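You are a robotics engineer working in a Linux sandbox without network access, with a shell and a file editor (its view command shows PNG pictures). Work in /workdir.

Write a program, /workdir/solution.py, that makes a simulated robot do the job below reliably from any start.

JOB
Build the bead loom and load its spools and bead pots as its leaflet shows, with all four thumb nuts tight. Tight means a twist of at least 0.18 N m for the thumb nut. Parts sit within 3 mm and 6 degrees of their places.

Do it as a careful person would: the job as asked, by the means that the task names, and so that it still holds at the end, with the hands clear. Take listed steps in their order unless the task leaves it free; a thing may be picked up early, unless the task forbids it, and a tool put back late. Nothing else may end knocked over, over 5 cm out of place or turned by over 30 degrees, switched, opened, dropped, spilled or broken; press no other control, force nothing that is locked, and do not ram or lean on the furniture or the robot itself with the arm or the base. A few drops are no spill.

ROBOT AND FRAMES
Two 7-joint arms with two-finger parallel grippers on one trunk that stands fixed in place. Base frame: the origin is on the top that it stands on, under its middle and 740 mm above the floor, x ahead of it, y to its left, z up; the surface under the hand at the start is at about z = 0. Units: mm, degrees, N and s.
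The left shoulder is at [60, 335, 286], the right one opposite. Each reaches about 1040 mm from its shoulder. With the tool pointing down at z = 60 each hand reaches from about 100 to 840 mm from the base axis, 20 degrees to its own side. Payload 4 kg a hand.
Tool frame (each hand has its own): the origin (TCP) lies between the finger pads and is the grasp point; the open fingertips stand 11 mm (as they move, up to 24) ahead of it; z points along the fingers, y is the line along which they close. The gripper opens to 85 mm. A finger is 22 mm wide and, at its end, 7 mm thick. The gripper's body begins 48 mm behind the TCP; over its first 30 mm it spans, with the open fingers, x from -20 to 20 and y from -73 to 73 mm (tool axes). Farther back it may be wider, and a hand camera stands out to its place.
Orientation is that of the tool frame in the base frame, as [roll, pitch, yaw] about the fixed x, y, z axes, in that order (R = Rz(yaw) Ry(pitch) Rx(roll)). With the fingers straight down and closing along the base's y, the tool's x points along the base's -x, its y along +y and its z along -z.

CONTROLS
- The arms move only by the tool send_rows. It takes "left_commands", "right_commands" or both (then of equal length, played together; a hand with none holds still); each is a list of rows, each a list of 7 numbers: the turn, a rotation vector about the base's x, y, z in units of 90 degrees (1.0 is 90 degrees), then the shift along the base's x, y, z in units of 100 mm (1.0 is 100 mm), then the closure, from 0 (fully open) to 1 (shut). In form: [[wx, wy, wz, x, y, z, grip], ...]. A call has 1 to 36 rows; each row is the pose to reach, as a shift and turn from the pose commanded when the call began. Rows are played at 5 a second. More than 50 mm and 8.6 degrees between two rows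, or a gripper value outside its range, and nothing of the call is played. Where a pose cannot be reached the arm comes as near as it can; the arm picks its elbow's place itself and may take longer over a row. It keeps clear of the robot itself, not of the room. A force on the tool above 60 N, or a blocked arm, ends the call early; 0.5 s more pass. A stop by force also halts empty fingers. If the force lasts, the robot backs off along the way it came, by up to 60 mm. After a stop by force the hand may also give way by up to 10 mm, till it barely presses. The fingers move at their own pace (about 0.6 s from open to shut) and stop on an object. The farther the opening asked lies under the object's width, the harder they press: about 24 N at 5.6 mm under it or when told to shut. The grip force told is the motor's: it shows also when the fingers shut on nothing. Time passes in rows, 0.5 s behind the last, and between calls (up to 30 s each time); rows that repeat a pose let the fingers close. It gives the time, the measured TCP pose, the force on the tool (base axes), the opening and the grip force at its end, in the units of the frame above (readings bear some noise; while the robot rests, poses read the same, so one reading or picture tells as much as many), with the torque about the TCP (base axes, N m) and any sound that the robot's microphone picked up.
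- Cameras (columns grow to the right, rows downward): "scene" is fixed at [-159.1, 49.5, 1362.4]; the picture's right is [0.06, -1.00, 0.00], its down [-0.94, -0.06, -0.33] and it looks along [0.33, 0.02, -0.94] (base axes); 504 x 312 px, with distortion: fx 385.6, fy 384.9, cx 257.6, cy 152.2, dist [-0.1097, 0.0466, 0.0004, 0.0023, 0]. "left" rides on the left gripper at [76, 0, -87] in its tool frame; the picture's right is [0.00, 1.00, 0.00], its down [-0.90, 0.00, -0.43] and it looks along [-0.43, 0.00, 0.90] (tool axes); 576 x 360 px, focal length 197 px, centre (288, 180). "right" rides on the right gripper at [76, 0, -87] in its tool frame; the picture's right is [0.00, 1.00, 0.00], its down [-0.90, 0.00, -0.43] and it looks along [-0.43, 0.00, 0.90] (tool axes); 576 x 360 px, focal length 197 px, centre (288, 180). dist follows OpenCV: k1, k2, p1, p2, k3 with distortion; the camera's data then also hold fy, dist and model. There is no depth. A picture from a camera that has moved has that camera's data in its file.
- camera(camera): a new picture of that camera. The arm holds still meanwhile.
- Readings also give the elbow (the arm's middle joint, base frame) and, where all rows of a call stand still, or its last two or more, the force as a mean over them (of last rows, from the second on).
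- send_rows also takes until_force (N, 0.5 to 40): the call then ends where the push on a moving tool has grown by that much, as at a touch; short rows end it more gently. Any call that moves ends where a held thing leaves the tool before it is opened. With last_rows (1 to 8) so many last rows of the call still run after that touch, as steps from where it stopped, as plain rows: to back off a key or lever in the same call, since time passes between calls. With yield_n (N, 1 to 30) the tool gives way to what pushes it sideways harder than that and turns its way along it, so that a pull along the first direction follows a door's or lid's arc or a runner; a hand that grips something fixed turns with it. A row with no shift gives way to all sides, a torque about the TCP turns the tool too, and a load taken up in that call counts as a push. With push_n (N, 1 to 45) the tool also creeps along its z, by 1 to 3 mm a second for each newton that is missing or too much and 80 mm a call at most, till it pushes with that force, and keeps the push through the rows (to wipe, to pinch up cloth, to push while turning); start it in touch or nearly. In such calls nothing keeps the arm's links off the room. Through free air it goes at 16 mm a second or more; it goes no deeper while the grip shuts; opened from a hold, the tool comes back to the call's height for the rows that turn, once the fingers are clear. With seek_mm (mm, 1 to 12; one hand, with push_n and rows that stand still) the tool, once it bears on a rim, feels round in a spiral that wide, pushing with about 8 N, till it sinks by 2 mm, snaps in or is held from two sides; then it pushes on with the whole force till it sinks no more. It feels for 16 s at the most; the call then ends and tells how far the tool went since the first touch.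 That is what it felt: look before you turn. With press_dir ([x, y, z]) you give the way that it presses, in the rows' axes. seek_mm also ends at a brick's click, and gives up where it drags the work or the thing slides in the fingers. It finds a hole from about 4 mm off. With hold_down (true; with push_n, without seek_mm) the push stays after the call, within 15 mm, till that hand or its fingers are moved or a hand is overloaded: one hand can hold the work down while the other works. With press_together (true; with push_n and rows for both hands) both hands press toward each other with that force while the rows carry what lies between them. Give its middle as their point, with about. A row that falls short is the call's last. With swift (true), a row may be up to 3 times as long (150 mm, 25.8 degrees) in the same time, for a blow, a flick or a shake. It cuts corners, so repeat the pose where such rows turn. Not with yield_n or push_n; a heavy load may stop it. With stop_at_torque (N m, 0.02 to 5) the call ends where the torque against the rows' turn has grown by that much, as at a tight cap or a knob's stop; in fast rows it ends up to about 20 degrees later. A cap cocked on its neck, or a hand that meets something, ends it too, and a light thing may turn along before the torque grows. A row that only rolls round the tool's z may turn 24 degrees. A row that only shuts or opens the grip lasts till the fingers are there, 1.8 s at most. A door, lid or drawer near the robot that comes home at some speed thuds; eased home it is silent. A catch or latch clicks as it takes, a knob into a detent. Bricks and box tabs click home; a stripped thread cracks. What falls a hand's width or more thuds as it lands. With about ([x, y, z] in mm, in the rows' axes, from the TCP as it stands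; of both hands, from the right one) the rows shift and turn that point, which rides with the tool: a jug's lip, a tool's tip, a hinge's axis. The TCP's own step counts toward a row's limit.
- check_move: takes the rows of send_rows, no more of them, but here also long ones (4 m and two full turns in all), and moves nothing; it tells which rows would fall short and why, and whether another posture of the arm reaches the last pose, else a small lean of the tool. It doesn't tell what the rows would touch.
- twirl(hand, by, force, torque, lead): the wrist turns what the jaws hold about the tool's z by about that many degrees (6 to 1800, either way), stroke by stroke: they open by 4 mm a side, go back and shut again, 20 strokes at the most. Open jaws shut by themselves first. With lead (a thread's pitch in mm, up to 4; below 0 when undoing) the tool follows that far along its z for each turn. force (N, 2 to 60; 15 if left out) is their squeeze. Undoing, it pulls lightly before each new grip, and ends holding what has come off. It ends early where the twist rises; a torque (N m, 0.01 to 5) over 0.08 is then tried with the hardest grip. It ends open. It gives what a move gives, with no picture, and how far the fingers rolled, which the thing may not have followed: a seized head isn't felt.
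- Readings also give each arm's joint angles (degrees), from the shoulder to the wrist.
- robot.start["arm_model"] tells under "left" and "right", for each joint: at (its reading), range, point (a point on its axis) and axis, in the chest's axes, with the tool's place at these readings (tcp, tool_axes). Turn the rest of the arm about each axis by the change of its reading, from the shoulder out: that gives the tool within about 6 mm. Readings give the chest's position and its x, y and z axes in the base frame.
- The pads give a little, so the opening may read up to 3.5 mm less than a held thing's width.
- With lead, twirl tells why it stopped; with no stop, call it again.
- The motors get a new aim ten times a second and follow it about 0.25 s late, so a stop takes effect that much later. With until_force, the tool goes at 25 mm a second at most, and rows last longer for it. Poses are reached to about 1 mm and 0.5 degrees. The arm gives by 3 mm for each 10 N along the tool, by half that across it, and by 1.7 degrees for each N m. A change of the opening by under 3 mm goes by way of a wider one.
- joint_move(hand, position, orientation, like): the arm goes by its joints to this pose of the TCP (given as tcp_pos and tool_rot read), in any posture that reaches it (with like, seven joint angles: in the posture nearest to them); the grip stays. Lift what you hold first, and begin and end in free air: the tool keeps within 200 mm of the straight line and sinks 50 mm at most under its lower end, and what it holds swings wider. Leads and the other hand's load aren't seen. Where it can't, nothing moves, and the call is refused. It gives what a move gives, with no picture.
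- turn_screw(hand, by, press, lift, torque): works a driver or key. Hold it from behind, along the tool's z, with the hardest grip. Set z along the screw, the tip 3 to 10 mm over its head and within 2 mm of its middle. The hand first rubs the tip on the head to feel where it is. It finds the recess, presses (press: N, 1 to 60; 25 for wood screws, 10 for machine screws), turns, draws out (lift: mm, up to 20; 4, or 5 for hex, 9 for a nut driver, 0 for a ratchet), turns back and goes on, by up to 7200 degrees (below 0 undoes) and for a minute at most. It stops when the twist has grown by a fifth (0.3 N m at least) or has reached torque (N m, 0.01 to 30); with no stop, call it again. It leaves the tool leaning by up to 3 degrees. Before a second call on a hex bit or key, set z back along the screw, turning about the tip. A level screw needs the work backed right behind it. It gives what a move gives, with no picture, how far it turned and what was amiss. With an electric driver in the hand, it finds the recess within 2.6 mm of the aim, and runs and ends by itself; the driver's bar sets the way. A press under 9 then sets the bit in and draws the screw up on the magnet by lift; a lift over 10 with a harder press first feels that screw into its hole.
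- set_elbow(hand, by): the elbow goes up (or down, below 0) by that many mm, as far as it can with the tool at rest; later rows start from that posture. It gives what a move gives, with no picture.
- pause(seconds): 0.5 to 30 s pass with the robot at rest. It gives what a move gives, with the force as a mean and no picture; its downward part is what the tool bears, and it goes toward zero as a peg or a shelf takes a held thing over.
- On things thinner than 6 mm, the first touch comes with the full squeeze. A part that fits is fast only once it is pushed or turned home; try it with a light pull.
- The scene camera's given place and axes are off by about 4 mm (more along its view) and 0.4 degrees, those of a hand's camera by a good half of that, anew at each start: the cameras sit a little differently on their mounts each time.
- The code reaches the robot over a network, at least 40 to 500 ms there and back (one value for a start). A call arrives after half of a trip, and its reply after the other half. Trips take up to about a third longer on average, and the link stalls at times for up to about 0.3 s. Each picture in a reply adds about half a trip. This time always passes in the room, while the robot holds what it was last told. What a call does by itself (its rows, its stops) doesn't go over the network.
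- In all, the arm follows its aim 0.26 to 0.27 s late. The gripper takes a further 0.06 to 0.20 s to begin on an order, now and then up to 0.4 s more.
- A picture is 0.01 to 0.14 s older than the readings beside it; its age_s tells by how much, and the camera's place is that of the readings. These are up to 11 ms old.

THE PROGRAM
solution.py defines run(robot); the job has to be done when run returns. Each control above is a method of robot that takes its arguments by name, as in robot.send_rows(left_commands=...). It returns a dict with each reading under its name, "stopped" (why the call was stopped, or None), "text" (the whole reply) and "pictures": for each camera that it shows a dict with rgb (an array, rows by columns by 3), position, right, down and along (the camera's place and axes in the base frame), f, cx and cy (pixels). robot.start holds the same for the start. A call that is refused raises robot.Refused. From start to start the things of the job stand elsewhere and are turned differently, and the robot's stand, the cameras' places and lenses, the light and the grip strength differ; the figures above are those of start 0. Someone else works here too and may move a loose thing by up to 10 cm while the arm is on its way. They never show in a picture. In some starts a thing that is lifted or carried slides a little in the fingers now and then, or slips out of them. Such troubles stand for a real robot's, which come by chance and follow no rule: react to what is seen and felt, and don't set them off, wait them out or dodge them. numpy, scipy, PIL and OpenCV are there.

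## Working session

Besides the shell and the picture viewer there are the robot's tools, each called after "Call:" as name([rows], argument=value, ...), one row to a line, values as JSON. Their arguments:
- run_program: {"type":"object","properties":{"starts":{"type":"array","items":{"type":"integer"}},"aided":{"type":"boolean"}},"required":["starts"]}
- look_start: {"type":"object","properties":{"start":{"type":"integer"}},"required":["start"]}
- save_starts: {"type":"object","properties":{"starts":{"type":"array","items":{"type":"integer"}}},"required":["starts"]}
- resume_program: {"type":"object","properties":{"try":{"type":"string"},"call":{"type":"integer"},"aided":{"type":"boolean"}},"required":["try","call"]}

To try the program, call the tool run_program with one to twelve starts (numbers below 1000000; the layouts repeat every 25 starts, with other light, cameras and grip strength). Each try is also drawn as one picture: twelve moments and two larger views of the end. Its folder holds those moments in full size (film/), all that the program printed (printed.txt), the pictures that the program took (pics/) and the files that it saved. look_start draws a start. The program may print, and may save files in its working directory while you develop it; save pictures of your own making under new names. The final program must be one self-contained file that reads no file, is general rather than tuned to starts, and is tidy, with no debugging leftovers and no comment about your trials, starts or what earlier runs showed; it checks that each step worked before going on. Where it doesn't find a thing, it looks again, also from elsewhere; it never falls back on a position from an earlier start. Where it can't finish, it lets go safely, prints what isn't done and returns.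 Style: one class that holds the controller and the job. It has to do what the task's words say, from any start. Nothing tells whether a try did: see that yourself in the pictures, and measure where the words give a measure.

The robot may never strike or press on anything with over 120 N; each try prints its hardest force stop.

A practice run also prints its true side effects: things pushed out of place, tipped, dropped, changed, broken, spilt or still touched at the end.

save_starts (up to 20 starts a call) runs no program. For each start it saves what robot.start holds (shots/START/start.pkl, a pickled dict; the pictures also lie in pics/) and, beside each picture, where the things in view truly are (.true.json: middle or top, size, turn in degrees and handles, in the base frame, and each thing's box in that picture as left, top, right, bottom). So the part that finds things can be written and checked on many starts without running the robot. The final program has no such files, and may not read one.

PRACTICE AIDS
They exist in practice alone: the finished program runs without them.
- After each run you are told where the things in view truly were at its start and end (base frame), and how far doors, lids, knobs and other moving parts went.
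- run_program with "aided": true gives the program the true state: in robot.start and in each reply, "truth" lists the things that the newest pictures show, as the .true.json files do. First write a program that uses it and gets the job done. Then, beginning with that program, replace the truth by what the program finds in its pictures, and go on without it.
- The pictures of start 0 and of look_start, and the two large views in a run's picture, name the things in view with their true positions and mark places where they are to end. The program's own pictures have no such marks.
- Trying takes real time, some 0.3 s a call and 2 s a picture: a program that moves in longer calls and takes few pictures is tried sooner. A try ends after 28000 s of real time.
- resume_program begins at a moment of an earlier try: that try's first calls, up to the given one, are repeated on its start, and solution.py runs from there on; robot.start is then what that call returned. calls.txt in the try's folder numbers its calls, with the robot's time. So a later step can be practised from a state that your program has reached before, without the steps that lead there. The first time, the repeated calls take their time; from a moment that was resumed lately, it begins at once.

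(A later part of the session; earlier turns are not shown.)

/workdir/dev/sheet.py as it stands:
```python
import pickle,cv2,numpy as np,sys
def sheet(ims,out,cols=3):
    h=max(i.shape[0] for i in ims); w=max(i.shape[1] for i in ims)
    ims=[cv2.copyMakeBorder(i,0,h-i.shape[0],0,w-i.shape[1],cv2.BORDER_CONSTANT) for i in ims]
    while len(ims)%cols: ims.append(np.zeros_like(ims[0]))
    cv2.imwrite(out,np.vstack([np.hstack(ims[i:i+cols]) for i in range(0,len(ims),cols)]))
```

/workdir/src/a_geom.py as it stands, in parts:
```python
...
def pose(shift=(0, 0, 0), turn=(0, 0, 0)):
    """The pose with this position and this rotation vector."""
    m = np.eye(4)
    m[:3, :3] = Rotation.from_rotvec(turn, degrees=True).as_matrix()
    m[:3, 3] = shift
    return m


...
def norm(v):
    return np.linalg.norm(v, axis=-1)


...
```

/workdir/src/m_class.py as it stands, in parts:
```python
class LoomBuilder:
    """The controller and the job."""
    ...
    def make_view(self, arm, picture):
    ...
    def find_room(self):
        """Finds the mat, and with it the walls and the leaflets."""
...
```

Call:
run_program(starts=[37,38,39,40,41,42,43,44,45,46,47,48], aided=true)

```text
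start 37: the program ran to its end; ended at 97 s after 44 calls; force stops 0; side effects: none; picture: runs/017_start37/film.png
truly, at the start (base frame, mm): loom base middle [359.0, 205.0, 47.0], turned -90.0 degrees; loom cheek middle [234.0, 460.0, 26.0], turned -103.0 degrees; loom cheek middle [455.0, 444.0, 26.0], turned 61.0 degrees; loom cheek middle [288.0, -23.0, 26.0], turned 102.0 degrees; loom cheek middle [545.0, -66.0, 26.0], turned -112.0 degrees; warp roller middle [379.0, 453.0, 12.0], turned -157.0 degrees; comb bar middle [265.0, 326.0, 10.0], turned 1.0 degrees; spool pin middle [129.0, 146.0, 31.0], turned -161.0 degrees; warp roller middle [183.0, -63.0, 12.0], turned 179.0 degrees; comb bar middle [59.0, 110.0, 10.0], turned -161.0 degrees; spool pin middle [303.0, -105.0, 31.0], turned -128.0 degrees; blue thread spool middle [402.0, -3.0, 18.0], turned -156.0 degrees; yellow thread spool middle [480.0, 264.0, 18.0], turned -70.0 degrees; red bead pot middle [344.0, 21.0, 16.0], turned 179.0 degrees; white bead pot middle [299.0, 421.0, 16.0], turned -129.0 degrees; teal bead pot middle [471.0, 26.0, 16.0], turned 12.0 degrees
truly, at the end (base frame, mm): loom base middle [359.0, 205.0, 47.0], turned -90.0 degrees; loom cheek middle [234.0, 460.0, 26.0], turned -103.0 degrees; loom cheek middle [455.0, 444.0, 26.0], turned 61.0 degrees; loom cheek middle [288.0, -23.0, 26.0], turned 102.0 degrees; loom cheek middle [545.0, -66.0, 26.0], turned -112.0 degrees; warp roller middle [379.0, 453.0, 12.0], turned -157.0 degrees; comb bar middle [265.0, 326.0, 10.0], turned 1.0 degrees; warp roller middle [183.0, -63.0, 12.0], turned 179.0 degrees; spool pin middle [303.0, -105.0, 31.0], turned -128.0 degrees; yellow thread spool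 middle [480.0, 264.0, 18.0], turned -70.0 degrees; red bead pot middle [344.0, 21.0, 16.0], turned 179.0 degrees; white bead pot middle [299.0, 421.0, 16.0], turned -129.0 degrees; teal bead pot middle [471.0, 26.0, 16.0], turned 12.0 degrees; thumb nut middle [262.0, 66.0, 8.0], turned -86.0 degrees; thumb nut middle [418.0, -82.0, 8.0], turned 137.0 degrees; loom leaflet middle [614.0, 205.0, 133.0], turned -90.0 degrees
True [506. 514.]
18 3.98135133

start 38: the program ran to its end; ended at 80 s after 34 calls; force stops 0; side effects: none; picture: runs/017_start38/film.png
truly, at the start (base frame, mm): loom base middle [359.0, 406.0, 47.0], turned -90.0 degrees; loom cheek middle [121.0, 679.0, 26.0], turned -170.0 degrees; loom cheek middle [230.0, 620.0, 26.0], turned 29.0 degrees; loom cheek middle [248.0, 213.0, 26.0], turned -37.0 degrees; loom cheek middle [150.0, 143.0, 26.0], turned 95.0 degrees; warp roller middle [376.0, 586.0, 12.0], turned -92.0 degrees; comb bar middle [444.0, 674.0, 10.0], turned -120.0 degrees; spool pin middle [325.0, 230.0, 31.0], turned -94.0 degrees; warp roller middle [433.0, 132.0, 12.0], turned -1.0 degrees; comb bar middle [308.0, 88.0, 10.0], turned 93.0 degrees; spool pin middle [171.0, 414.0, 31.0], turned 93.0 degrees; blue thread spool middle [471.0, 267.0, 18.0], turned -29.0 degrees; yellow thread spool middle [240.0, 688.0, 18.0], turned -50.0 degrees; red bead pot middle [463.0, 409.0, 16.0], turned -79.0 degrees; white bead pot middle [484.0, 548.0, 16.0], turned -170.0 degrees; teal bead pot middle [328.0, 709.0, 16.0], turned -83.0 degrees
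truly, at the end (base frame, mm): loom base middle [359.0, 406.0, 47.0], turned -90.0 degrees; loom cheek middle [121.0, 679.0, 26.0], turned -170.0 degrees; loom cheek middle [230.0, 620.0, 26.0], turned 29.0 degrees; loom cheek middle [248.0, 213.0, 26.0], turned -37.0 degrees; loom cheek middle [150.0, 143.0, 26.0], turned 95.0 degrees; warp roller middle [376.0, 586.0, 12.0], turned -92.0 degrees; comb bar middle [444.0, 674.0, 10.0], turned -120.0 degrees; spool pin middle [325.0, 230.0, 31.0], turned -94.0 degrees; warp roller middle [433.0, 132.0, 12.0], turned -1.0 degrees; comb bar middle [308.0, 88.0, 10.0], turned 93.0 degrees; spool pin middle [171.0, 414.0, 31.0], turned 93.0 degrees; blue thread spool middle [471.0, 267.0, 18.0], turned -29.0 degrees; yellow thread spool middle [240.0, 688.0, 18.0], turned -50.0 degrees; red bead pot middle [463.0, 409.0, 16.0], turned -79.0 degrees; white bead pot middle [484.0, 548.0, 16.0], turned -170.0 degrees; teal bead pot middle [328.0, 709.0, 16.0], turned -83.0 degrees
True [506. 710.]
16 3.12995045

start 39: the program ran to its end; ended at 95 s after 37 calls; force stops 0; side effects: none; picture: runs/017_start39/film.png
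truly, at the start (base frame, mm): loom base middle [348.0, 108.0, 47.0], turned -92.0 degrees; loom cheek middle [202.0, 308.0, 26.0], turned -73.0 degrees; loom cheek middle [261.0, 360.0, 26.0], turned 84.0 degrees; loom cheek middle [258.0, -157.0, 26.0], turned -162.0 degrees; loom cheek middle [85.0, -63.0, 26.0], turned -130.0 degrees; warp roller middle [371.0, 295.0, 12.0], turned -88.0 degrees; comb bar middle [349.0, 376.0, 10.0], turned -66.0 degrees; spool pin middle [158.0, 353.0, 31.0], turned -14.0 degrees; warp roller middle [387.0, -87.0, 12.0], turned 77.0 degrees; comb bar middle [476.0, -195.0, 10.0], turned 11.0 degrees; spool pin middle [139.0, 48.0, 31.0], turned -39.0 degrees; blue thread spool middle [271.0, -95.0, 18.0], turned -92.0 degrees; yellow thread spool middle [446.0, 371.0, 18.0], turned 125.0 degrees; red bead pot middle [423.0, -159.0, 16.0], turned -96.0 degrees; white bead pot middle [459.0, 100.0, 16.0], turned 125.0 degrees; teal bead pot middle [119.0, 153.0, 16.0], turned -29.0 degrees
truly, at the end (base frame, mm): loom base middle [348.0, 108.0, 47.0], turned -92.0 degrees; loom cheek middle [202.0, 308.0, 26.0], turned -73.0 degrees; loom cheek middle [261.0, 360.0, 26.0], turned 84.0 degrees; loom cheek middle [258.0, -157.0, 26.0], turned -162.0 degrees; loom cheek middle [85.0, -63.0, 26.0], turned -130.0 degrees; warp roller middle [371.0, 295.0, 12.0], turned -88.0 degrees; comb bar middle [349.0, 376.0, 10.0], turned -66.0 degrees; spool pin middle [158.0, 353.0, 31.0], turned -14.0 degrees; warp roller middle [387.0, -87.0, 12.0], turned 77.0 degrees; comb bar middle [476.0, -195.0, 10.0], turned 11.0 degrees; spool pin middle [139.0, 48.0, 31.0], turned -39.0 degrees; blue thread spool middle [271.0, -95.0,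 18.0], turned -92.0 degrees; yellow thread spool middle [446.0, 371.0, 18.0], turned 125.0 degrees; red bead pot middle [423.0, -159.0, 16.0], turned -96.0 degrees; white bead pot middle [459.0, 100.0, 16.0], turned 125.0 degrees; teal bead pot middle [119.0, 153.0, 16.0], turned -29.0 degrees
True [508. 410.]
left [ 86.  -3.   0. 133.   0.  50.  94.] [ 73. 109. 195.] False 72.7 0.2 None
16 3.501938058

start 40: the program ran to its end; ended at 69 s after 37 calls; force stops 0; side effects: none; picture: runs/017_start40/film.png
truly, at the start (base frame, mm): loom base middle [312.0, 251.0, 47.0], turned -90.0 degrees; loom cheek middle [388.0, 462.0, 26.0], turned 21.0 degrees; loom cheek middle [138.0, -20.0, 26.0], turned -64.0 degrees; loom cheek middle [20.0, 156.0, 26.0], turned -116.0 degrees; warp roller middle [272.0, 457.0, 12.0], turned -99.0 degrees; comb bar middle [307.0, 523.0, 10.0], turned -86.0 degrees; warp roller middle [321.0, -7.0, 12.0], turned 163.0 degrees; comb bar middle [207.0, -5.0, 10.0], turned -12.0 degrees; spool pin middle [175.0, 432.0, 31.0], turned -58.0 degrees; blue thread spool middle [423.0, 160.0, 18.0], turned -5.0 degrees; yellow thread spool middle [423.0, 289.0, 18.0], turned 115.0 degrees; red bead pot middle [437.0, -13.0, 16.0], turned 145.0 degrees; white bead pot middle [224.0, 575.0, 16.0], turned -147.0 degrees; teal bead pot middle [421.0, 220.0, 16.0], turned -105.0 degrees; thumb nut middle [416.0, 540.0, 8.0], turned -32.0 degrees; thumb nut middle [125.0, 244.0, 8.0], turned 125.0 degrees
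truly, at the end (base frame, mm): loom base middle [312.0, 251.0, 47.0], turned -90.0 degrees; loom cheek middle [73.0, 498.0, 26.0], turned 84.0 degrees; loom cheek middle [388.0, 462.0, 26.0], turned 21.0 degrees; loom cheek middle [138.0, -20.0, 26.0], turned -64.0 degrees; loom cheek middle [20.0, 156.0, 26.0], turned -116.0 degrees; warp roller middle [272.0, 457.0, 12.0], turned -99.0 degrees; comb bar middle [307.0, 523.0, 10.0], turned -86.0 degrees; spool pin middle [61.0, 255.0, 31.0], turned -50.0 degrees; warp roller middle [321.0, -7.0, 12.0], turned 163.0 degrees; comb bar middle [207.0, -5.0, 10.0], turned -12.0 degrees; blue thread spool middle [423.0, 160.0, 18.0], turned -5.0 degrees; yellow thread spool middle [423.0, 289.0, 18.0], turned 115.0 degrees; red bead pot middle [437.0, -13.0, 16.0], turned 145.0 degrees; teal bead pot middle [421.0, 220.0, 16.0], turned -105.0 degrees; thumb nut middle [416.0, 540.0, 8.0], turned -32.0 degrees; thumb nut middle [116.0, 548.0, 8.0], turned 56.0 degrees
True [460. 556.]
16 3.312247967

start 41: the program ran to its end; ended at 78 s after 32 calls; force stops 0; side effects: none; picture: runs/017_start41/film.png
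truly, at the start (base frame, mm): loom base middle [359.0, 367.0, 47.0], turned -90.0 degrees; loom cheek middle [88.0, 506.0, 26.0], turned -44.0 degrees; loom cheek middle [251.0, 649.0, 26.0], turned 64.0 degrees; loom cheek middle [139.0, 254.0, 26.0], turned 135.0 degrees; loom cheek middle [137.0, 139.0, 26.0], turned -35.0 degrees; warp roller middle [382.0, 698.0, 12.0], turned -96.0 degrees; comb bar middle [445.0, 636.0, 10.0], turned 106.0 degrees; spool pin middle [249.0, 293.0, 31.0], turned -98.0 degrees; warp roller middle [423.0, 56.0, 12.0], turned 10.0 degrees; comb bar middle [391.0, 170.0, 10.0], turned -87.0 degrees; spool pin middle [502.0, 167.0, 31.0], turned 84.0 degrees; blue thread spool middle [228.0, 207.0, 18.0], turned 118.0 degrees; yellow thread spool middle [349.0, 596.0, 18.0], turned 105.0 degrees; red bead pot middle [478.0, 324.0, 16.0], turned -89.0 degrees; white bead pot middle [465.0, 517.0, 16.0], turned -106.0 degrees; teal bead pot middle [474.0, 447.0, 16.0], turned -93.0 degrees
truly, at the end (base frame, mm): loom base middle [359.0, 367.0, 47.0], turned -90.0 degrees; loom cheek middle [88.0, 506.0, 26.0], turned -44.0 degrees; loom cheek middle [251.0, 649.0, 26.0], turned 64.0 degrees; loom cheek middle [139.0, 254.0, 26.0], turned 135.0 degrees; loom cheek middle [137.0, 139.0, 26.0], turned -35.0 degrees; warp roller middle [382.0, 698.0, 12.0], turned -96.0 degrees; comb bar middle [445.0, 636.0, 10.0], turned 106.0 degrees; warp roller middle [423.0, 56.0, 12.0], turned 10.0 degrees; comb bar middle [391.0, 170.0, 10.0], turned -87.0 degrees; spool pin middle [502.0, 167.0, 31.0], turned 84.0 degrees; blue thread spool middle [228.0, 207.0, 18.0], turned 118.0 degrees; yellow thread spool middle [349.0, 596.0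, 18.0], turned 105.0 degrees; red bead pot middle [478.0, 324.0, 16.0], turned -89.0 degrees; white bead pot middle [465.0, 517.0, 16.0], turned -106.0 degrees; teal bead pot middle [474.0, 447.0, 16.0], turned -93.0 degrees; thumb nut middle [170.0, 382.0, 8.0], turned 40.0 degrees
True [512. 710.]
15 2.8825352

start 42: the program ran to its end; ended at 100 s after 43 calls; force stops 0; side effects: none; picture: runs/017_start42/film.png
truly, at the start (base frame, mm): loom base middle [316.0, 223.0, 47.0], turned -89.0 degrees; loom cheek middle [192.0, 455.0, 26.0], turned -131.0 degrees; loom cheek middle [422.0, -65.0, 26.0], turned 45.0 degrees; loom cheek middle [107.0, -52.0, 26.0], turned -93.0 degrees; warp roller middle [355.0, 415.0, 12.0], turned -88.0 degrees; comb bar middle [316.0, 458.0, 10.0], turned -91.0 degrees; spool pin middle [207.0, 167.0, 31.0], turned 80.0 degrees; warp roller middle [377.0, 13.0, 12.0], turned -91.0 degrees; comb bar middle [305.0, -80.0, 10.0], turned -171.0 degrees; spool pin middle [32.0, 124.0, 31.0], turned 119.0 degrees; blue thread spool middle [217.0, -11.0, 18.0], turned -48.0 degrees; yellow thread spool middle [257.0, 501.0, 18.0], turned -171.0 degrees; red bead pot middle [426.0, 194.0, 16.0], turned -39.0 degrees; white bead pot middle [433.0, 273.0, 16.0], turned -90.0 degrees; teal bead pot middle [429.0, 327.0, 16.0], turned -154.0 degrees; thumb nut middle [404.0, 488.0, 8.0], turned -27.0 degrees
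truly, at the end (base frame, mm): loom base middle [316.0, 223.0, 47.0], turned -89.0 degrees; loom cheek middle [112.0, 455.0, 26.0], turned 5.0 degrees; loom cheek middle [192.0, 455.0, 26.0], turned -131.0 degrees; loom cheek middle [422.0, -65.0, 26.0], turned 45.0 degrees; loom cheek middle [107.0, -52.0, 26.0], turned -93.0 degrees; warp roller middle [355.0, 415.0, 12.0], turned -88.0 degrees; comb bar middle [316.0, 458.0, 10.0], turned -91.0 degrees; spool pin middle [207.0, 167.0, 31.0], turned 80.0 degrees; warp roller middle [377.0, 13.0, 12.0], turned -91.0 degrees; comb bar middle [305.0, -80.0, 10.0], turned -171.0 degrees; spool pin middle [32.0, 124.0, 31.0], turned 119.0 degrees; blue thread spool middle [217.0, -11.0, 18.0], turned -48.0 degrees; yellow thread spool middle [257.0, 501.0, 18.0], turned -171.0 degrees; red bead pot middle [426.0, 194.0, 16.0], turned -39.0 degrees; white bead pot middle [433.0, 273.0, 16.0], turned -90.0 degrees; teal bead pot middle [429.0, 327.0, 16.0], turned -154.0 degrees
True [458. 508.]
19 3.684798428

start 43: the program ran to its end; ended at 83 s after 32 calls; force stops 0; side effects: none; picture: runs/017_start43/film.png
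truly, at the start (base frame, mm): loom base middle [353.0, 491.0, 47.0], turned -88.0 degrees; loom cheek middle [78.0, 595.0, 26.0], turned 18.0 degrees; loom cheek middle [136.0, 770.0, 26.0], turned 124.0 degrees; loom cheek middle [170.0, 311.0, 26.0], turned -35.0 degrees; loom cheek middle [347.0, 260.0, 26.0], turned -175.0 degrees; warp roller middle [239.0, 685.0, 12.0], turned 79.0 degrees; comb bar middle [442.0, 760.0, 10.0], turned -142.0 degrees; spool pin middle [137.0, 382.0, 31.0], turned 25.0 degrees; warp roller middle [373.0, 310.0, 12.0], turned -90.0 degrees; comb bar middle [430.0, 184.0, 10.0], turned -85.0 degrees; spool pin middle [152.0, 252.0, 31.0], turned -112.0 degrees; blue thread spool middle [224.0, 240.0, 18.0], turned -108.0 degrees; yellow thread spool middle [463.0, 545.0, 18.0], turned -96.0 degrees; red bead pot middle [473.0, 323.0, 16.0], turned -129.0 degrees; white bead pot middle [468.0, 452.0, 16.0], turned 30.0 degrees; teal bead pot middle [476.0, 399.0, 16.0], turned -3.0 degrees
truly, at the end (base frame, mm): loom base middle [353.0, 491.0, 47.0], turned -88.0 degrees; loom cheek middle [78.0, 595.0, 26.0], turned 18.0 degrees; loom cheek middle [136.0, 770.0, 26.0], turned 124.0 degrees; loom cheek middle [170.0, 311.0, 26.0], turned -35.0 degrees; loom cheek middle [347.0, 260.0, 26.0], turned -175.0 degrees; warp roller middle [239.0, 685.0, 12.0], turned 79.0 degrees; comb bar middle [442.0, 760.0, 10.0], turned -142.0 degrees; spool pin middle [137.0, 382.0, 31.0], turned 25.0 degrees; warp roller middle [373.0, 310.0, 12.0], turned -90.0 degrees; comb bar middle [430.0, 184.0, 10.0], turned -85.0 degrees; spool pin middle [152.0, 252.0, 31.0], turned -112.0 degrees; blue thread spool middle [224.0, 240.0, 18.0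], turned -108.0 degrees; yellow thread spool middle [463.0, 545.0, 18.0], turned -96.0 degrees; red bead pot middle [473.0, 323.0, 16.0], turned -129.0 degrees; white bead pot middle [468.0, 452.0, 16.0], turned 30.0 degrees; teal bead pot middle [476.0, 399.0, 16.0], turned -3.0 degrees
True [510. 812.]
15 2.90343994

start 44: the program ran to its end; ended at 70 s after 35 calls; force stops 0; side effects: none; picture: runs/017_start44/film.png
truly, at the start (base frame, mm): loom base middle [347.0, 402.0, 47.0], turned -92.0 degrees; loom cheek middle [148.0, 669.0, 26.0], turned -140.0 degrees; loom cheek middle [145.0, 417.0, 26.0], turned -32.0 degrees; loom cheek middle [239.0, 200.0, 26.0], turned -100.0 degrees; loom cheek middle [315.0, 131.0, 26.0], turned -166.0 degrees; warp roller middle [376.0, 602.0, 12.0], turned -85.0 degrees; comb bar middle [504.0, 655.0, 10.0], turned -88.0 degrees; spool pin middle [104.0, 556.0, 31.0], turned 29.0 degrees; warp roller middle [384.0, 212.0, 12.0], turned -85.0 degrees; comb bar middle [450.0, 92.0, 10.0], turned -22.0 degrees; spool pin middle [47.0, 186.0, 31.0], turned 117.0 degrees; blue thread spool middle [458.0, 314.0, 18.0], turned -94.0 degrees; yellow thread spool middle [484.0, 242.0, 18.0], turned 110.0 degrees; red bead pot middle [462.0, 443.0, 16.0], turned -92.0 degrees; white bead pot middle [267.0, 629.0, 16.0], turned 19.0 degrees; teal bead pot middle [481.0, 600.0, 16.0], turned 47.0 degrees
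truly, at the end (base frame, mm): loom base middle [347.0, 402.0, 47.0], turned -92.0 degrees; loom cheek middle [145.0, 417.0, 26.0], turned -32.0 degrees; loom cheek middle [239.0, 200.0, 26.0], turned -100.0 degrees; loom cheek middle [315.0, 131.0, 26.0], turned -166.0 degrees; warp roller middle [376.0, 602.0, 12.0], turned -85.0 degrees; comb bar middle [504.0, 655.0, 10.0], turned -88.0 degrees; warp roller middle [384.0, 212.0, 12.0], turned -85.0 degrees; comb bar middle [450.0, 92.0, 10.0], turned -22.0 degrees; spool pin middle [47.0, 186.0, 31.0], turned 117.0 degrees; blue thread spool middle [458.0, 314.0, 18.0], turned -94.0 degrees; yellow thread spool middle [484.0, 242.0, 18.0], turned 110.0 degrees; red bead pot middle [462.0, 443.0, 16.0], turned -92.0 degrees; white bead pot middle [267.0, 629.0, 16.0], turned 19.0 degrees; teal bead pot middle [481.0, 600.0, 16.0], turned 47.0 degrees; thumb nut middle [351.0, 656.0, 8.0], turned 167.0 degrees; thumb nut middle [399.0, 712.0, 8.0], turned -153.0 degrees
True [510. 706.]
16 3.208875499

start 45: the program ran to its end; ended at 65 s after 33 calls; force stops 0; side effects: none; picture: runs/017_start45/film.png
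truly, at the start (base frame, mm): loom base middle [359.0, 405.0, 47.0], turned -90.0 degrees; loom cheek middle [176.0, 615.0, 26.0], turned 135.0 degrees; loom cheek middle [43.0, 657.0, 26.0], turned -168.0 degrees; loom cheek middle [57.0, 189.0, 26.0], turned -159.0 degrees; loom cheek middle [509.0, 128.0, 26.0], turned 139.0 degrees; warp roller middle [396.0, 602.0, 12.0], turned -91.0 degrees; comb bar middle [372.0, 668.0, 10.0], turned 107.0 degrees; spool pin middle [123.0, 399.0, 31.0], turned 4.0 degrees; warp roller middle [347.0, 167.0, 12.0], turned 118.0 degrees; spool pin middle [256.0, 151.0, 31.0], turned -30.0 degrees; blue thread spool middle [210.0, 101.0, 18.0], turned 28.0 degrees; yellow thread spool middle [508.0, 650.0, 18.0], turned -26.0 degrees; red bead pot middle [474.0, 315.0, 16.0], turned -47.0 degrees; white bead pot middle [471.0, 522.0, 16.0], turned -97.0 degrees; teal bead pot middle [480.0, 396.0, 16.0], turned -95.0 degrees; thumb nut middle [206.0, 712.0, 8.0], turned 68.0 degrees
truly, at the end (base frame, mm): loom base middle [359.0, 405.0, 47.0], turned -90.0 degrees; loom cheek middle [176.0, 615.0, 26.0], turned 135.0 degrees; loom cheek middle [43.0, 657.0, 26.0], turned -168.0 degrees; loom cheek middle [57.0, 189.0, 26.0], turned -159.0 degrees; loom cheek middle [509.0, 128.0, 26.0], turned 139.0 degrees; warp roller middle [396.0, 602.0, 12.0], turned -91.0 degrees; comb bar middle [372.0, 668.0, 10.0], turned 107.0 degrees; spool pin middle [123.0, 399.0, 31.0], turned 4.0 degrees; comb bar middle [148.0, 157.0, 10.0], turned -21.0 degrees; spool pin middle [256.0, 151.0, 31.0], turned -30.0 degrees; blue thread spool middle [210.0, 101.0, 18.0], turned 28.0 degrees; yellow thread spool middle [508.0, 650.0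, 18.0], turned -26.0 degrees; red bead pot middle [474.0, 315.0, 16.0], turned -47.0 degrees; white bead pot middle [471.0, 522.0, 16.0], turned -97.0 degrees; teal bead pot middle [480.0, 396.0, 16.0], turned -95.0 degrees; thumb nut middle [206.0, 712.0, 8.0], turned 68.0 degrees
True [508. 710.]
16 2.95742372

start 46: the program ran to its end; ended at 79 s after 39 calls; force stops 0; side effects: none; picture: runs/017_start46/film.png
truly, at the start (base frame, mm): loom base middle [359.0, 105.0, 47.0], turned -90.0 degrees; loom cheek middle [240.0, 302.0, 26.0], turned 16.0 degrees; loom cheek middle [138.0, 230.0, 26.0], turned -50.0 degrees; loom cheek middle [78.0, -120.0, 26.0], turned -40.0 degrees; loom cheek middle [100.0, -25.0, 26.0], turned -84.0 degrees; warp roller middle [385.0, 284.0, 12.0], turned -89.0 degrees; comb bar middle [201.0, 374.0, 10.0], turned 123.0 degrees; spool pin middle [263.0, 45.0, 31.0], turned 85.0 degrees; warp roller middle [406.0, -106.0, 12.0], turned -66.0 degrees; comb bar middle [256.0, -79.0, 10.0], turned -105.0 degrees; blue thread spool middle [487.0, -22.0, 18.0], turned 162.0 degrees; yellow thread spool middle [480.0, 228.0, 18.0], turned -85.0 degrees; red bead pot middle [478.0, 36.0, 16.0], turned 24.0 degrees; white bead pot middle [475.0, 174.0, 16.0], turned -171.0 degrees; teal bead pot middle [351.0, 374.0, 16.0], turned -40.0 degrees; thumb nut middle [256.0, -153.0, 8.0], turned 26.0 degrees
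truly, at the end (base frame, mm): loom base middle [359.0, 105.0, 47.0], turned -90.0 degrees; loom cheek middle [240.0, 302.0, 26.0], turned 16.0 degrees; loom cheek middle [138.0, 230.0, 26.0], turned -50.0 degrees; loom cheek middle [78.0, -120.0, 26.0], turned -40.0 degrees; loom cheek middle [100.0, -25.0, 26.0], turned -84.0 degrees; warp roller middle [385.0, 284.0, 12.0], turned -89.0 degrees; comb bar middle [201.0, 374.0, 10.0], turned 123.0 degrees; warp roller middle [406.0, -106.0, 12.0], turned -66.0 degrees; comb bar middle [256.0, -79.0, 10.0], turned -105.0 degrees; spool pin middle [165.0, -50.0, 31.0], turned 22.0 degrees; blue thread spool middle [487.0, -22.0, 18.0], turned 162.0 degrees; yellow thread spool middle [480.0, 228.0, 18.0], turned -85.0 degrees; red bead pot middle [478.0, 36.0, 16.0], turned 24.0 degrees; white bead pot middle [475.0, 174.0, 16.0], turned -171.0 degrees; teal bead pot middle [351.0, 374.0, 16.0], turned -40.0 degrees; thumb nut middle [486.0, 101.0, 8.0], turned 139.0 degrees
True [510. 410.]
left [ 86.  -3.   0. 133.  -0.  50.  94.] [ 75. 109. 195.] False 71.7 0.4 None
17 3.731157849

start 47: the program ran to its end; ended at 101 s after 40 calls; force stops 0; side effects: none; picture: runs/017_start47/film.png
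truly, at the start (base frame, mm): loom base middle [320.0, 363.0, 47.0], turned -90.0 degrees; loom cheek middle [292.0, 614.0, 26.0], turned 129.0 degrees; loom cheek middle [270.0, 555.0, 26.0], turned 177.0 degrees; loom cheek middle [136.0, 165.0, 26.0], turned -105.0 degrees; loom cheek middle [406.0, 34.0, 26.0], turned 138.0 degrees; warp roller middle [55.0, 484.0, 12.0], turned -7.0 degrees; comb bar middle [460.0, 624.0, 10.0], turned -107.0 degrees; warp roller middle [326.0, 145.0, 12.0], turned -95.0 degrees; comb bar middle [315.0, 100.0, 10.0], turned -90.0 degrees; spool pin middle [178.0, 102.0, 31.0], turned 169.0 degrees; blue thread spool middle [210.0, 53.0, 18.0], turned -71.0 degrees; yellow thread spool middle [423.0, 543.0, 18.0], turned 10.0 degrees; red bead pot middle [428.0, 240.0, 16.0], turned 90.0 degrees; white bead pot middle [427.0, 441.0, 16.0], turned -81.0 degrees; teal bead pot middle [225.0, 155.0, 16.0], turned 99.0 degrees; thumb nut middle [75.0, 160.0, 8.0], turned -65.0 degrees
truly, at the end (base frame, mm): loom base middle [320.0, 363.0, 47.0], turned -90.0 degrees; loom cheek middle [292.0, 614.0, 26.0], turned 129.0 degrees; loom cheek middle [270.0, 555.0, 26.0], turned 177.0 degrees; loom cheek middle [136.0, 165.0, 26.0], turned -105.0 degrees; loom cheek middle [406.0, 34.0, 26.0], turned 138.0 degrees; warp roller middle [55.0, 484.0, 12.0], turned -7.0 degrees; comb bar middle [460.0, 624.0, 10.0], turned -107.0 degrees; spool pin middle [100.0, 497.0, 31.0], turned 6.0 degrees; warp roller middle [326.0, 145.0, 12.0], turned -95.0 degrees; comb bar middle [315.0, 100.0, 10.0], turned -90.0 degrees; spool pin middle [178.0, 102.0, 31.0], turned 169.0 degrees; blue thread spool middle [210.0, 53.0, 18.0], turned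 -71.0 degrees; yellow thread spool middle [423.0, 543.0, 18.0], turned 10.0 degrees; red bead pot middle [428.0, 240.0, 16.0], turned 90.0 degrees; white bead pot middle [427.0, 441.0, 16.0], turned -81.0 degrees; teal bead pot middle [225.0, 155.0, 16.0], turned 99.0 degrees
True [460. 660.]
17 3.241225518

start 48: the program ran to its end; ended at 88 s after 36 calls; force stops 0; side effects: none; picture: runs/017_start48/film.png
truly, at the start (base frame, mm): loom base middle [359.0, 105.0, 47.0], turned -90.0 degrees; loom cheek middle [190.0, 359.0, 26.0], turned -17.0 degrees; loom cheek middle [144.0, 109.0, 26.0], turned -49.0 degrees; loom cheek middle [284.0, -204.0, 26.0], turned 34.0 degrees; loom cheek middle [282.0, -136.0, 26.0], turned -171.0 degrees; warp roller middle [434.0, 319.0, 12.0], turned -90.0 degrees; comb bar middle [293.0, 375.0, 10.0], turned 126.0 degrees; spool pin middle [74.0, 190.0, 31.0], turned -43.0 degrees; warp roller middle [377.0, -148.0, 12.0], turned 10.0 degrees; comb bar middle [487.0, -163.0, 10.0], turned -84.0 degrees; spool pin middle [95.0, 12.0, 31.0], turned 16.0 degrees; blue thread spool middle [479.0, -108.0, 18.0], turned 151.0 degrees; yellow thread spool middle [262.0, 299.0, 18.0], turned -93.0 degrees; red bead pot middle [466.0, 5.0, 16.0], turned -99.0 degrees; white bead pot middle [408.0, 386.0, 16.0], turned 52.0 degrees; teal bead pot middle [467.0, 90.0, 16.0], turned -27.0 degrees
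truly, at the end (base frame, mm): loom base middle [359.0, 105.0, 47.0], turned -90.0 degrees; loom cheek middle [190.0, 359.0, 26.0], turned -17.0 degrees; loom cheek middle [144.0, 109.0, 26.0], turned -49.0 degrees; loom cheek middle [284.0, -204.0, 26.0], turned 34.0 degrees; loom cheek middle [282.0, -136.0, 26.0], turned -171.0 degrees; warp roller middle [434.0, 319.0, 12.0], turned -90.0 degrees; comb bar middle [293.0, 375.0, 10.0], turned 126.0 degrees; spool pin middle [74.0, 190.0, 31.0], turned -43.0 degrees; warp roller middle [377.0, -148.0, 12.0], turned 10.0 degrees; comb bar middle [487.0, -163.0, 10.0], turned -84.0 degrees; spool pin middle [95.0, 12.0, 31.0], turned 16.0 degrees; blue thread spool middle [479.0, -108.0, 18.0], turned 151.0 degrees; yellow thread spool middle [262.0, 299.0, 18.0], turned -93.0 degrees; red bead pot middle [466.0, 5.0, 16.0], turned -99.0 degrees; white bead pot middle [408.0, 386.0, 16.0], turned 52.0 degrees; teal bead pot middle [467.0, 90.0, 16.0], turned -27.0 degrees
True [508. 412.]
left [ 86.  -3.   0. 133.  -0.  50.  94.] [ 73. 111. 195.] False 68.6 0.2 None
16 3.499519468
```

Call:
run_program(starts=[49], aided=true)

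```text
start 49: the program ran to its end; ended at 87 s after 38 calls; force stops 0; side effects: none; picture: runs/018_start49/film.png
truly, at the start (base frame, mm): loom base middle [359.0, 105.0, 47.0], turned -90.0 degrees; loom cheek middle [492.0, 378.0, 26.0], turned 87.0 degrees; loom cheek middle [467.0, -159.0, 26.0], turned 2.0 degrees; loom cheek middle [278.0, -210.0, 26.0], turned 165.0 degrees; warp roller middle [361.0, 293.0, 12.0], turned -83.0 degrees; comb bar middle [344.0, 375.0, 10.0], turned -87.0 degrees; spool pin middle [245.0, 283.0, 31.0], turned -2.0 degrees; comb bar middle [344.0, -94.0, 10.0], turned -66.0 degrees; spool pin middle [263.0, 110.0, 31.0], turned 154.0 degrees; blue thread spool middle [368.0, -184.0, 18.0], turned 75.0 degrees; yellow thread spool middle [475.0, 236.0, 18.0], turned 46.0 degrees; red bead pot middle [254.0, -85.0, 16.0], turned 98.0 degrees; white bead pot middle [477.0, 169.0, 16.0], turned -83.0 degrees; teal bead pot middle [477.0, 94.0, 16.0], turned -130.0 degrees; thumb nut middle [176.0, 318.0, 8.0], turned 7.0 degrees; thumb nut middle [251.0, 189.0, 8.0], turned 96.0 degrees
truly, at the end (base frame, mm): loom base middle [359.0, 105.0, 47.0], turned -90.0 degrees; loom cheek middle [139.0, 225.0, 26.0], turned -114.0 degrees; loom cheek middle [492.0, 378.0, 26.0], turned 87.0 degrees; loom cheek middle [467.0, -159.0, 26.0], turned 2.0 degrees; loom cheek middle [278.0, -210.0, 26.0], turned 165.0 degrees; warp roller middle [361.0, 293.0, 12.0], turned -83.0 degrees; comb bar middle [344.0, 375.0, 10.0], turned -87.0 degrees; spool pin middle [245.0, 283.0, 31.0], turned -2.0 degrees; warp roller middle [113.0, -1.0, 12.0], turned 3.0 degrees; comb bar middle [344.0, -94.0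, 10.0], turned -66.0 degrees; spool pin middle [263.0, 110.0, 31.0], turned 154.0 degrees; blue thread spool middle [368.0, -184.0, 18.0], turned 75.0 degrees; yellow thread spool middle [475.0, 236.0, 18.0], turned 46.0 degrees; red bead pot middle [254.0, -85.0, 16.0], turned 98.0 degrees; white bead pot middle [477.0, 169.0, 16.0], turned -83.0 degrees; teal bead pot middle [477.0, 94.0, 16.0], turned -130.0 degrees
True [508. 410.]
left [ 86.  -3.   0. 133.  -0.  50.  94.] [ 73. 109. 195.] False 79.0 0.3 None
17 3.685919658
```

```bash
cd /workdir && df -h . | tail -1 && mkdir -p data && cat > dev/collate.py <<'EOF'
import pickle,glob,numpy as np,collections
for f in sorted(glob.glob('/workdir/runs/01[678]_start*/log.pkl')):
    s=int(f.split('start')[1].split('/')[0]); d=pickle.load(open(f,'rb'))
    seen=[]
    for T in [d['start'].get('truth')]+[l['truth'] for l in d['log']]:
        if isinstance(T,dict): T=T.get('things',T)
        for t in T or []:
            if not any(t['name']==u['name'] and np.linalg.norm(np.subtract(t['centre'],u['centre']))<4 for u in seen): seen.append(t)
    d['things']=seen; pickle.dump(d,open(f'/workdir/data/{s%25}.pkl','wb'))
    c=collections.Counter(t['name'] for t in seen)
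    if s==25: print(c); print([ (t['name'],t['size']) for t in seen if t['name'] in('peg strip','spool pin','loom leaflet')])
    print(s%25,'cheek',c['loom cheek'],'pin',c['spool pin'],'|',' '.join(f"{t['name'][-3:]}{np.array(t['centre']).astype(int).tolist()}".replace(' ','')+(f"t{t['tilt']}" if t['tilt'] else '')+(f"y{int(t['yaw'])}" if t['name']=='peg strip' else '') for t in seen if t['name'] in('thumb nut','peg strip') or (t['tilt'] and 'leaflet' not in t['name'])))
EOF
python3 dev/collate.py
```

```text
/dev/vda        252G  2.3G   79G   3% /
Counter({'loom cheek': 4, 'warp roller': 2, 'comb bar': 2, 'spool pin': 2, 'loom base': 1, 'blue thread spool': 1, 'yellow thread spool': 1, 'red bead pot': 1, 'white bead pot': 1, 'teal bead pot': 1, 'thumb nut': 1})
[('spool pin', [16.0, 16.0, 62.0]), ('spool pin', [16.0, 16.0, 62.0])]
0 cheek 4 pin 2 | nut[219,-46,12]t61
1 cheek 4 pin 2 | 
2 cheek 4 pin 2 | 
3 cheek 4 pin 2 | nut[246,366,8]
4 cheek 4 pin 2 | 
5 cheek 4 pin 2 | 
6 cheek 4 pin 2 | nut[171,352,8] nut[137,285,8] nut[128,613,8] nut[128,401,8]
7 cheek 4 pin 2 | pin[214,223,13]t73 nut[120,237,8] nut[345,152,8]
8 cheek 4 pin 2 | nut[158,98,22] nut[144,30,11]t28
9 cheek 4 pin 2 | nut[313,607,8]
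10 cheek 4 pin 2 | nut[63,135,8]
11 cheek 4 pin 2 | 
12 cheek 4 pin 2 | 
13 cheek 4 pin 2 | 
14 cheek 4 pin 2 | 
15 cheek 4 pin 2 | nut[416,540,8] nut[125,244,8] nut[116,548,8]
16 cheek 4 pin 2 | nut[170,382,8]
17 cheek 4 pin 2 | nut[404,488,8]
18 cheek 4 pin 2 | nut[243,564,8] nut[108,669,8] nut[129,541,8]
19 cheek 4 pin 2 | nut[351,656,8] nut[399,712,8] nut[233,129,8]
20 cheek 4 pin 2 | nut[206,712,8]
21 cheek 4 pin 2 | nut[256,-153,8] nut[486,101,8]
22 cheek 4 pin 2 | nut[75,160,8]
23 cheek 4 pin 2 | 
24 cheek 4 pin 2 | nut[176,318,8] nut[251,189,8] nut[257,-149,8]
```

```bash
cd /workdir && python3 -c "
import pickle
d=pickle.load(open('data/0.pkl','rb'))
for l in d['log'][:16]:
    T=l['truth']; print(type(T), None if T is None else len(T), None if not T else [t['name'][-4:] for t in (T['things'] if isinstance(T,dict) else T)])
print(type(d['start'].get('truth')))
"; ls runs/016_start25/pics | head -8
```

```text
<class 'list'> 16 ['base', 'heek', 'heek', 'heek', 'heek', 'ller', ' bar', ' pin', 'ller', ' bar', 'pool', 'pool', ' pot', ' pot', ' pot', ' nut']
<class 'list'> 16 ['base', 'heek', 'heek', 'heek', 'heek', 'ller', ' bar', ' pin', 'ller', ' bar', ' pin', 'pool', 'pool', ' pot', ' pot', ' pot']
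<class 'list'> 16 ['base', 'heek', 'heek', 'heek', 'heek', 'ller', ' bar', ' pin', 'ller', ' bar', ' pin', 'pool', 'pool', ' pot', ' pot', ' pot']
<class 'list'> 16 ['base', 'heek', 'heek', 'heek', 'heek', 'ller', ' bar', ' pin', 'ller', ' bar', 'pool', 'pool', ' pot', ' pot', ' pot', ' nut']
<class 'list'> 16 ['base', 'heek', 'heek', 'heek', 'heek', 'ller', ' bar', ' pin', 'ller', ' bar', ' pin', 'pool', 'pool', ' pot', ' pot', ' pot']
<class 'list'> 16 ['base', 'heek', 'heek', 'heek', 'heek', 'ller', ' bar', ' pin', 'ller', ' bar', ' pin', 'pool', 'pool', ' pot', ' pot', ' pot']
<class 'list'> 16 ['base', 'heek', 'heek', 'heek', 'heek', 'ller', ' bar', ' pin', 'ller', ' bar', ' pin', 'pool', 'pool', ' pot', ' pot', ' pot']
<class 'list'> 16 ['base', 'heek', 'heek', 'heek', 'heek', 'ller', ' bar', ' pin', 'ller', ' bar', ' pin', 'pool', 'pool', ' pot', ' pot', ' pot']
<class 'list'> 16 ['base', 'heek', 'heek', 'heek', 'heek', 'ller', ' bar', ' pin', 'ller', ' bar', ' pin', 'pool', 'pool', ' pot', ' pot', ' pot']
<class 'list'> 16 ['base', 'heek', 'heek', 'heek', 'heek', 'ller', ' bar', ' pin', 'ller', ' bar', ' pin', 'pool', 'pool', ' pot', ' pot', ' pot']
<class 'list'> 16 ['base', 'heek', 'heek', 'heek', 'heek', 'ller', ' bar', ' pin', 'ller', ' bar', ' pin', 'pool', 'pool', ' pot', ' pot', ' pot']
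<class 'list'> 16 ['base', 'heek', 'heek', 'heek', 'heek', 'ller', ' bar', ' pin', 'ller', ' bar', ' pin', 'pool', 'pool', ' pot', ' pot', ' pot']
<class 'list'> 16 ['base', 'heek', 'heek', 'heek', 'heek', 'ller', ' bar', ' pin', 'ller', ' bar', ' pin', 'pool', 'pool', ' pot', ' pot', ' pot']
<class 'list'> 16 ['base', 'heek', 'heek', 'heek', 'heek', 'ller', ' bar', ' pin', 'ller', ' bar', ' pin', 'pool', 'pool', ' pot', ' pot', ' pot']
<class 'list'> 16 ['base', 'heek', 'heek', 'heek', 'heek', 'ller', ' bar', ' pin', 'ller', ' bar', ' pin', 'pool', 'pool', ' pot', ' pot', ' pot']
<class 'list'> 16 ['base', 'heek', 'heek', 'heek', 'heek', 'ller', ' bar', ' pin', 'ller', ' bar', ' pin', 'pool', 'pool', ' pot', ' pot', ' pot']
<class 'list'>
000_left.json
000_left.png
000_right.json
000_right.png
000_scene.json
000_scene.png
004_right.json
004_right.png
```

```bash
cd /workdir && cat > dev/load.py <<'EOF'
import pickle,glob,time,json,sys
sys.path.insert(0,'/workdir/dev')
from sheet import sheet
exec(''.join(open(f).read() for f in sorted(glob.glob('/workdir/src/[a-y]_*.py'))))
np.set_printoptions(precision=2,suppress=True,linewidth=170)
KIND={'loom base':'base','loom cheek':'cheek','warp roller':'roller','comb bar':'comb','spool pin':'pin','blue thread spool':'blue spool','yellow thread spool':'yellow spool','red bead pot':'red pot','white bead pot':'white pot','teal bead pot':'teal pot','thumb nut':'nut','peg strip':'rack'}
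def load(s):
    d=pickle.load(open(f'/workdir/data/{s}.pkl','rb'))
    b=LoomBuilder(SimpleNamespace(start=d['start'])); b.find_room(); b.start_views=b.views; b.views=[]
    for l in d['log']:
        b.reply=l['last']; v=b.make_view(b.arms[l['hand']],l['pic']); v.rgb=l['pic']['rgb']; b.views.append(v)
    b.truth=[t for t in d['things'] if t['name'] in KIND]
    return b
def true_pose(t):
    k=KIND[t['name']]; m=pose(t['centre'],(0,0,t['yaw']))
    if k=='roller': return m@pose(turn=(90,0,0))
    m[2,3]=max(t['foot_top_z'][0],0); return m
def show(im,g=0.75): return (255*(np.clip(im,0,255)/255.)**g).astype('u1')[...,::-1].copy()
EOF
cat > dev/t1.py <<'EOF'
exec(open('/workdir/dev/load.py').read())
b=load(int(sys.argv[1]))
sheet([show(v.rgb,1) for v in b.views[:9]],'/workdir/v/a.png',3)
EOF
python3 dev/t1.py 8
```

```text
(no output)
```

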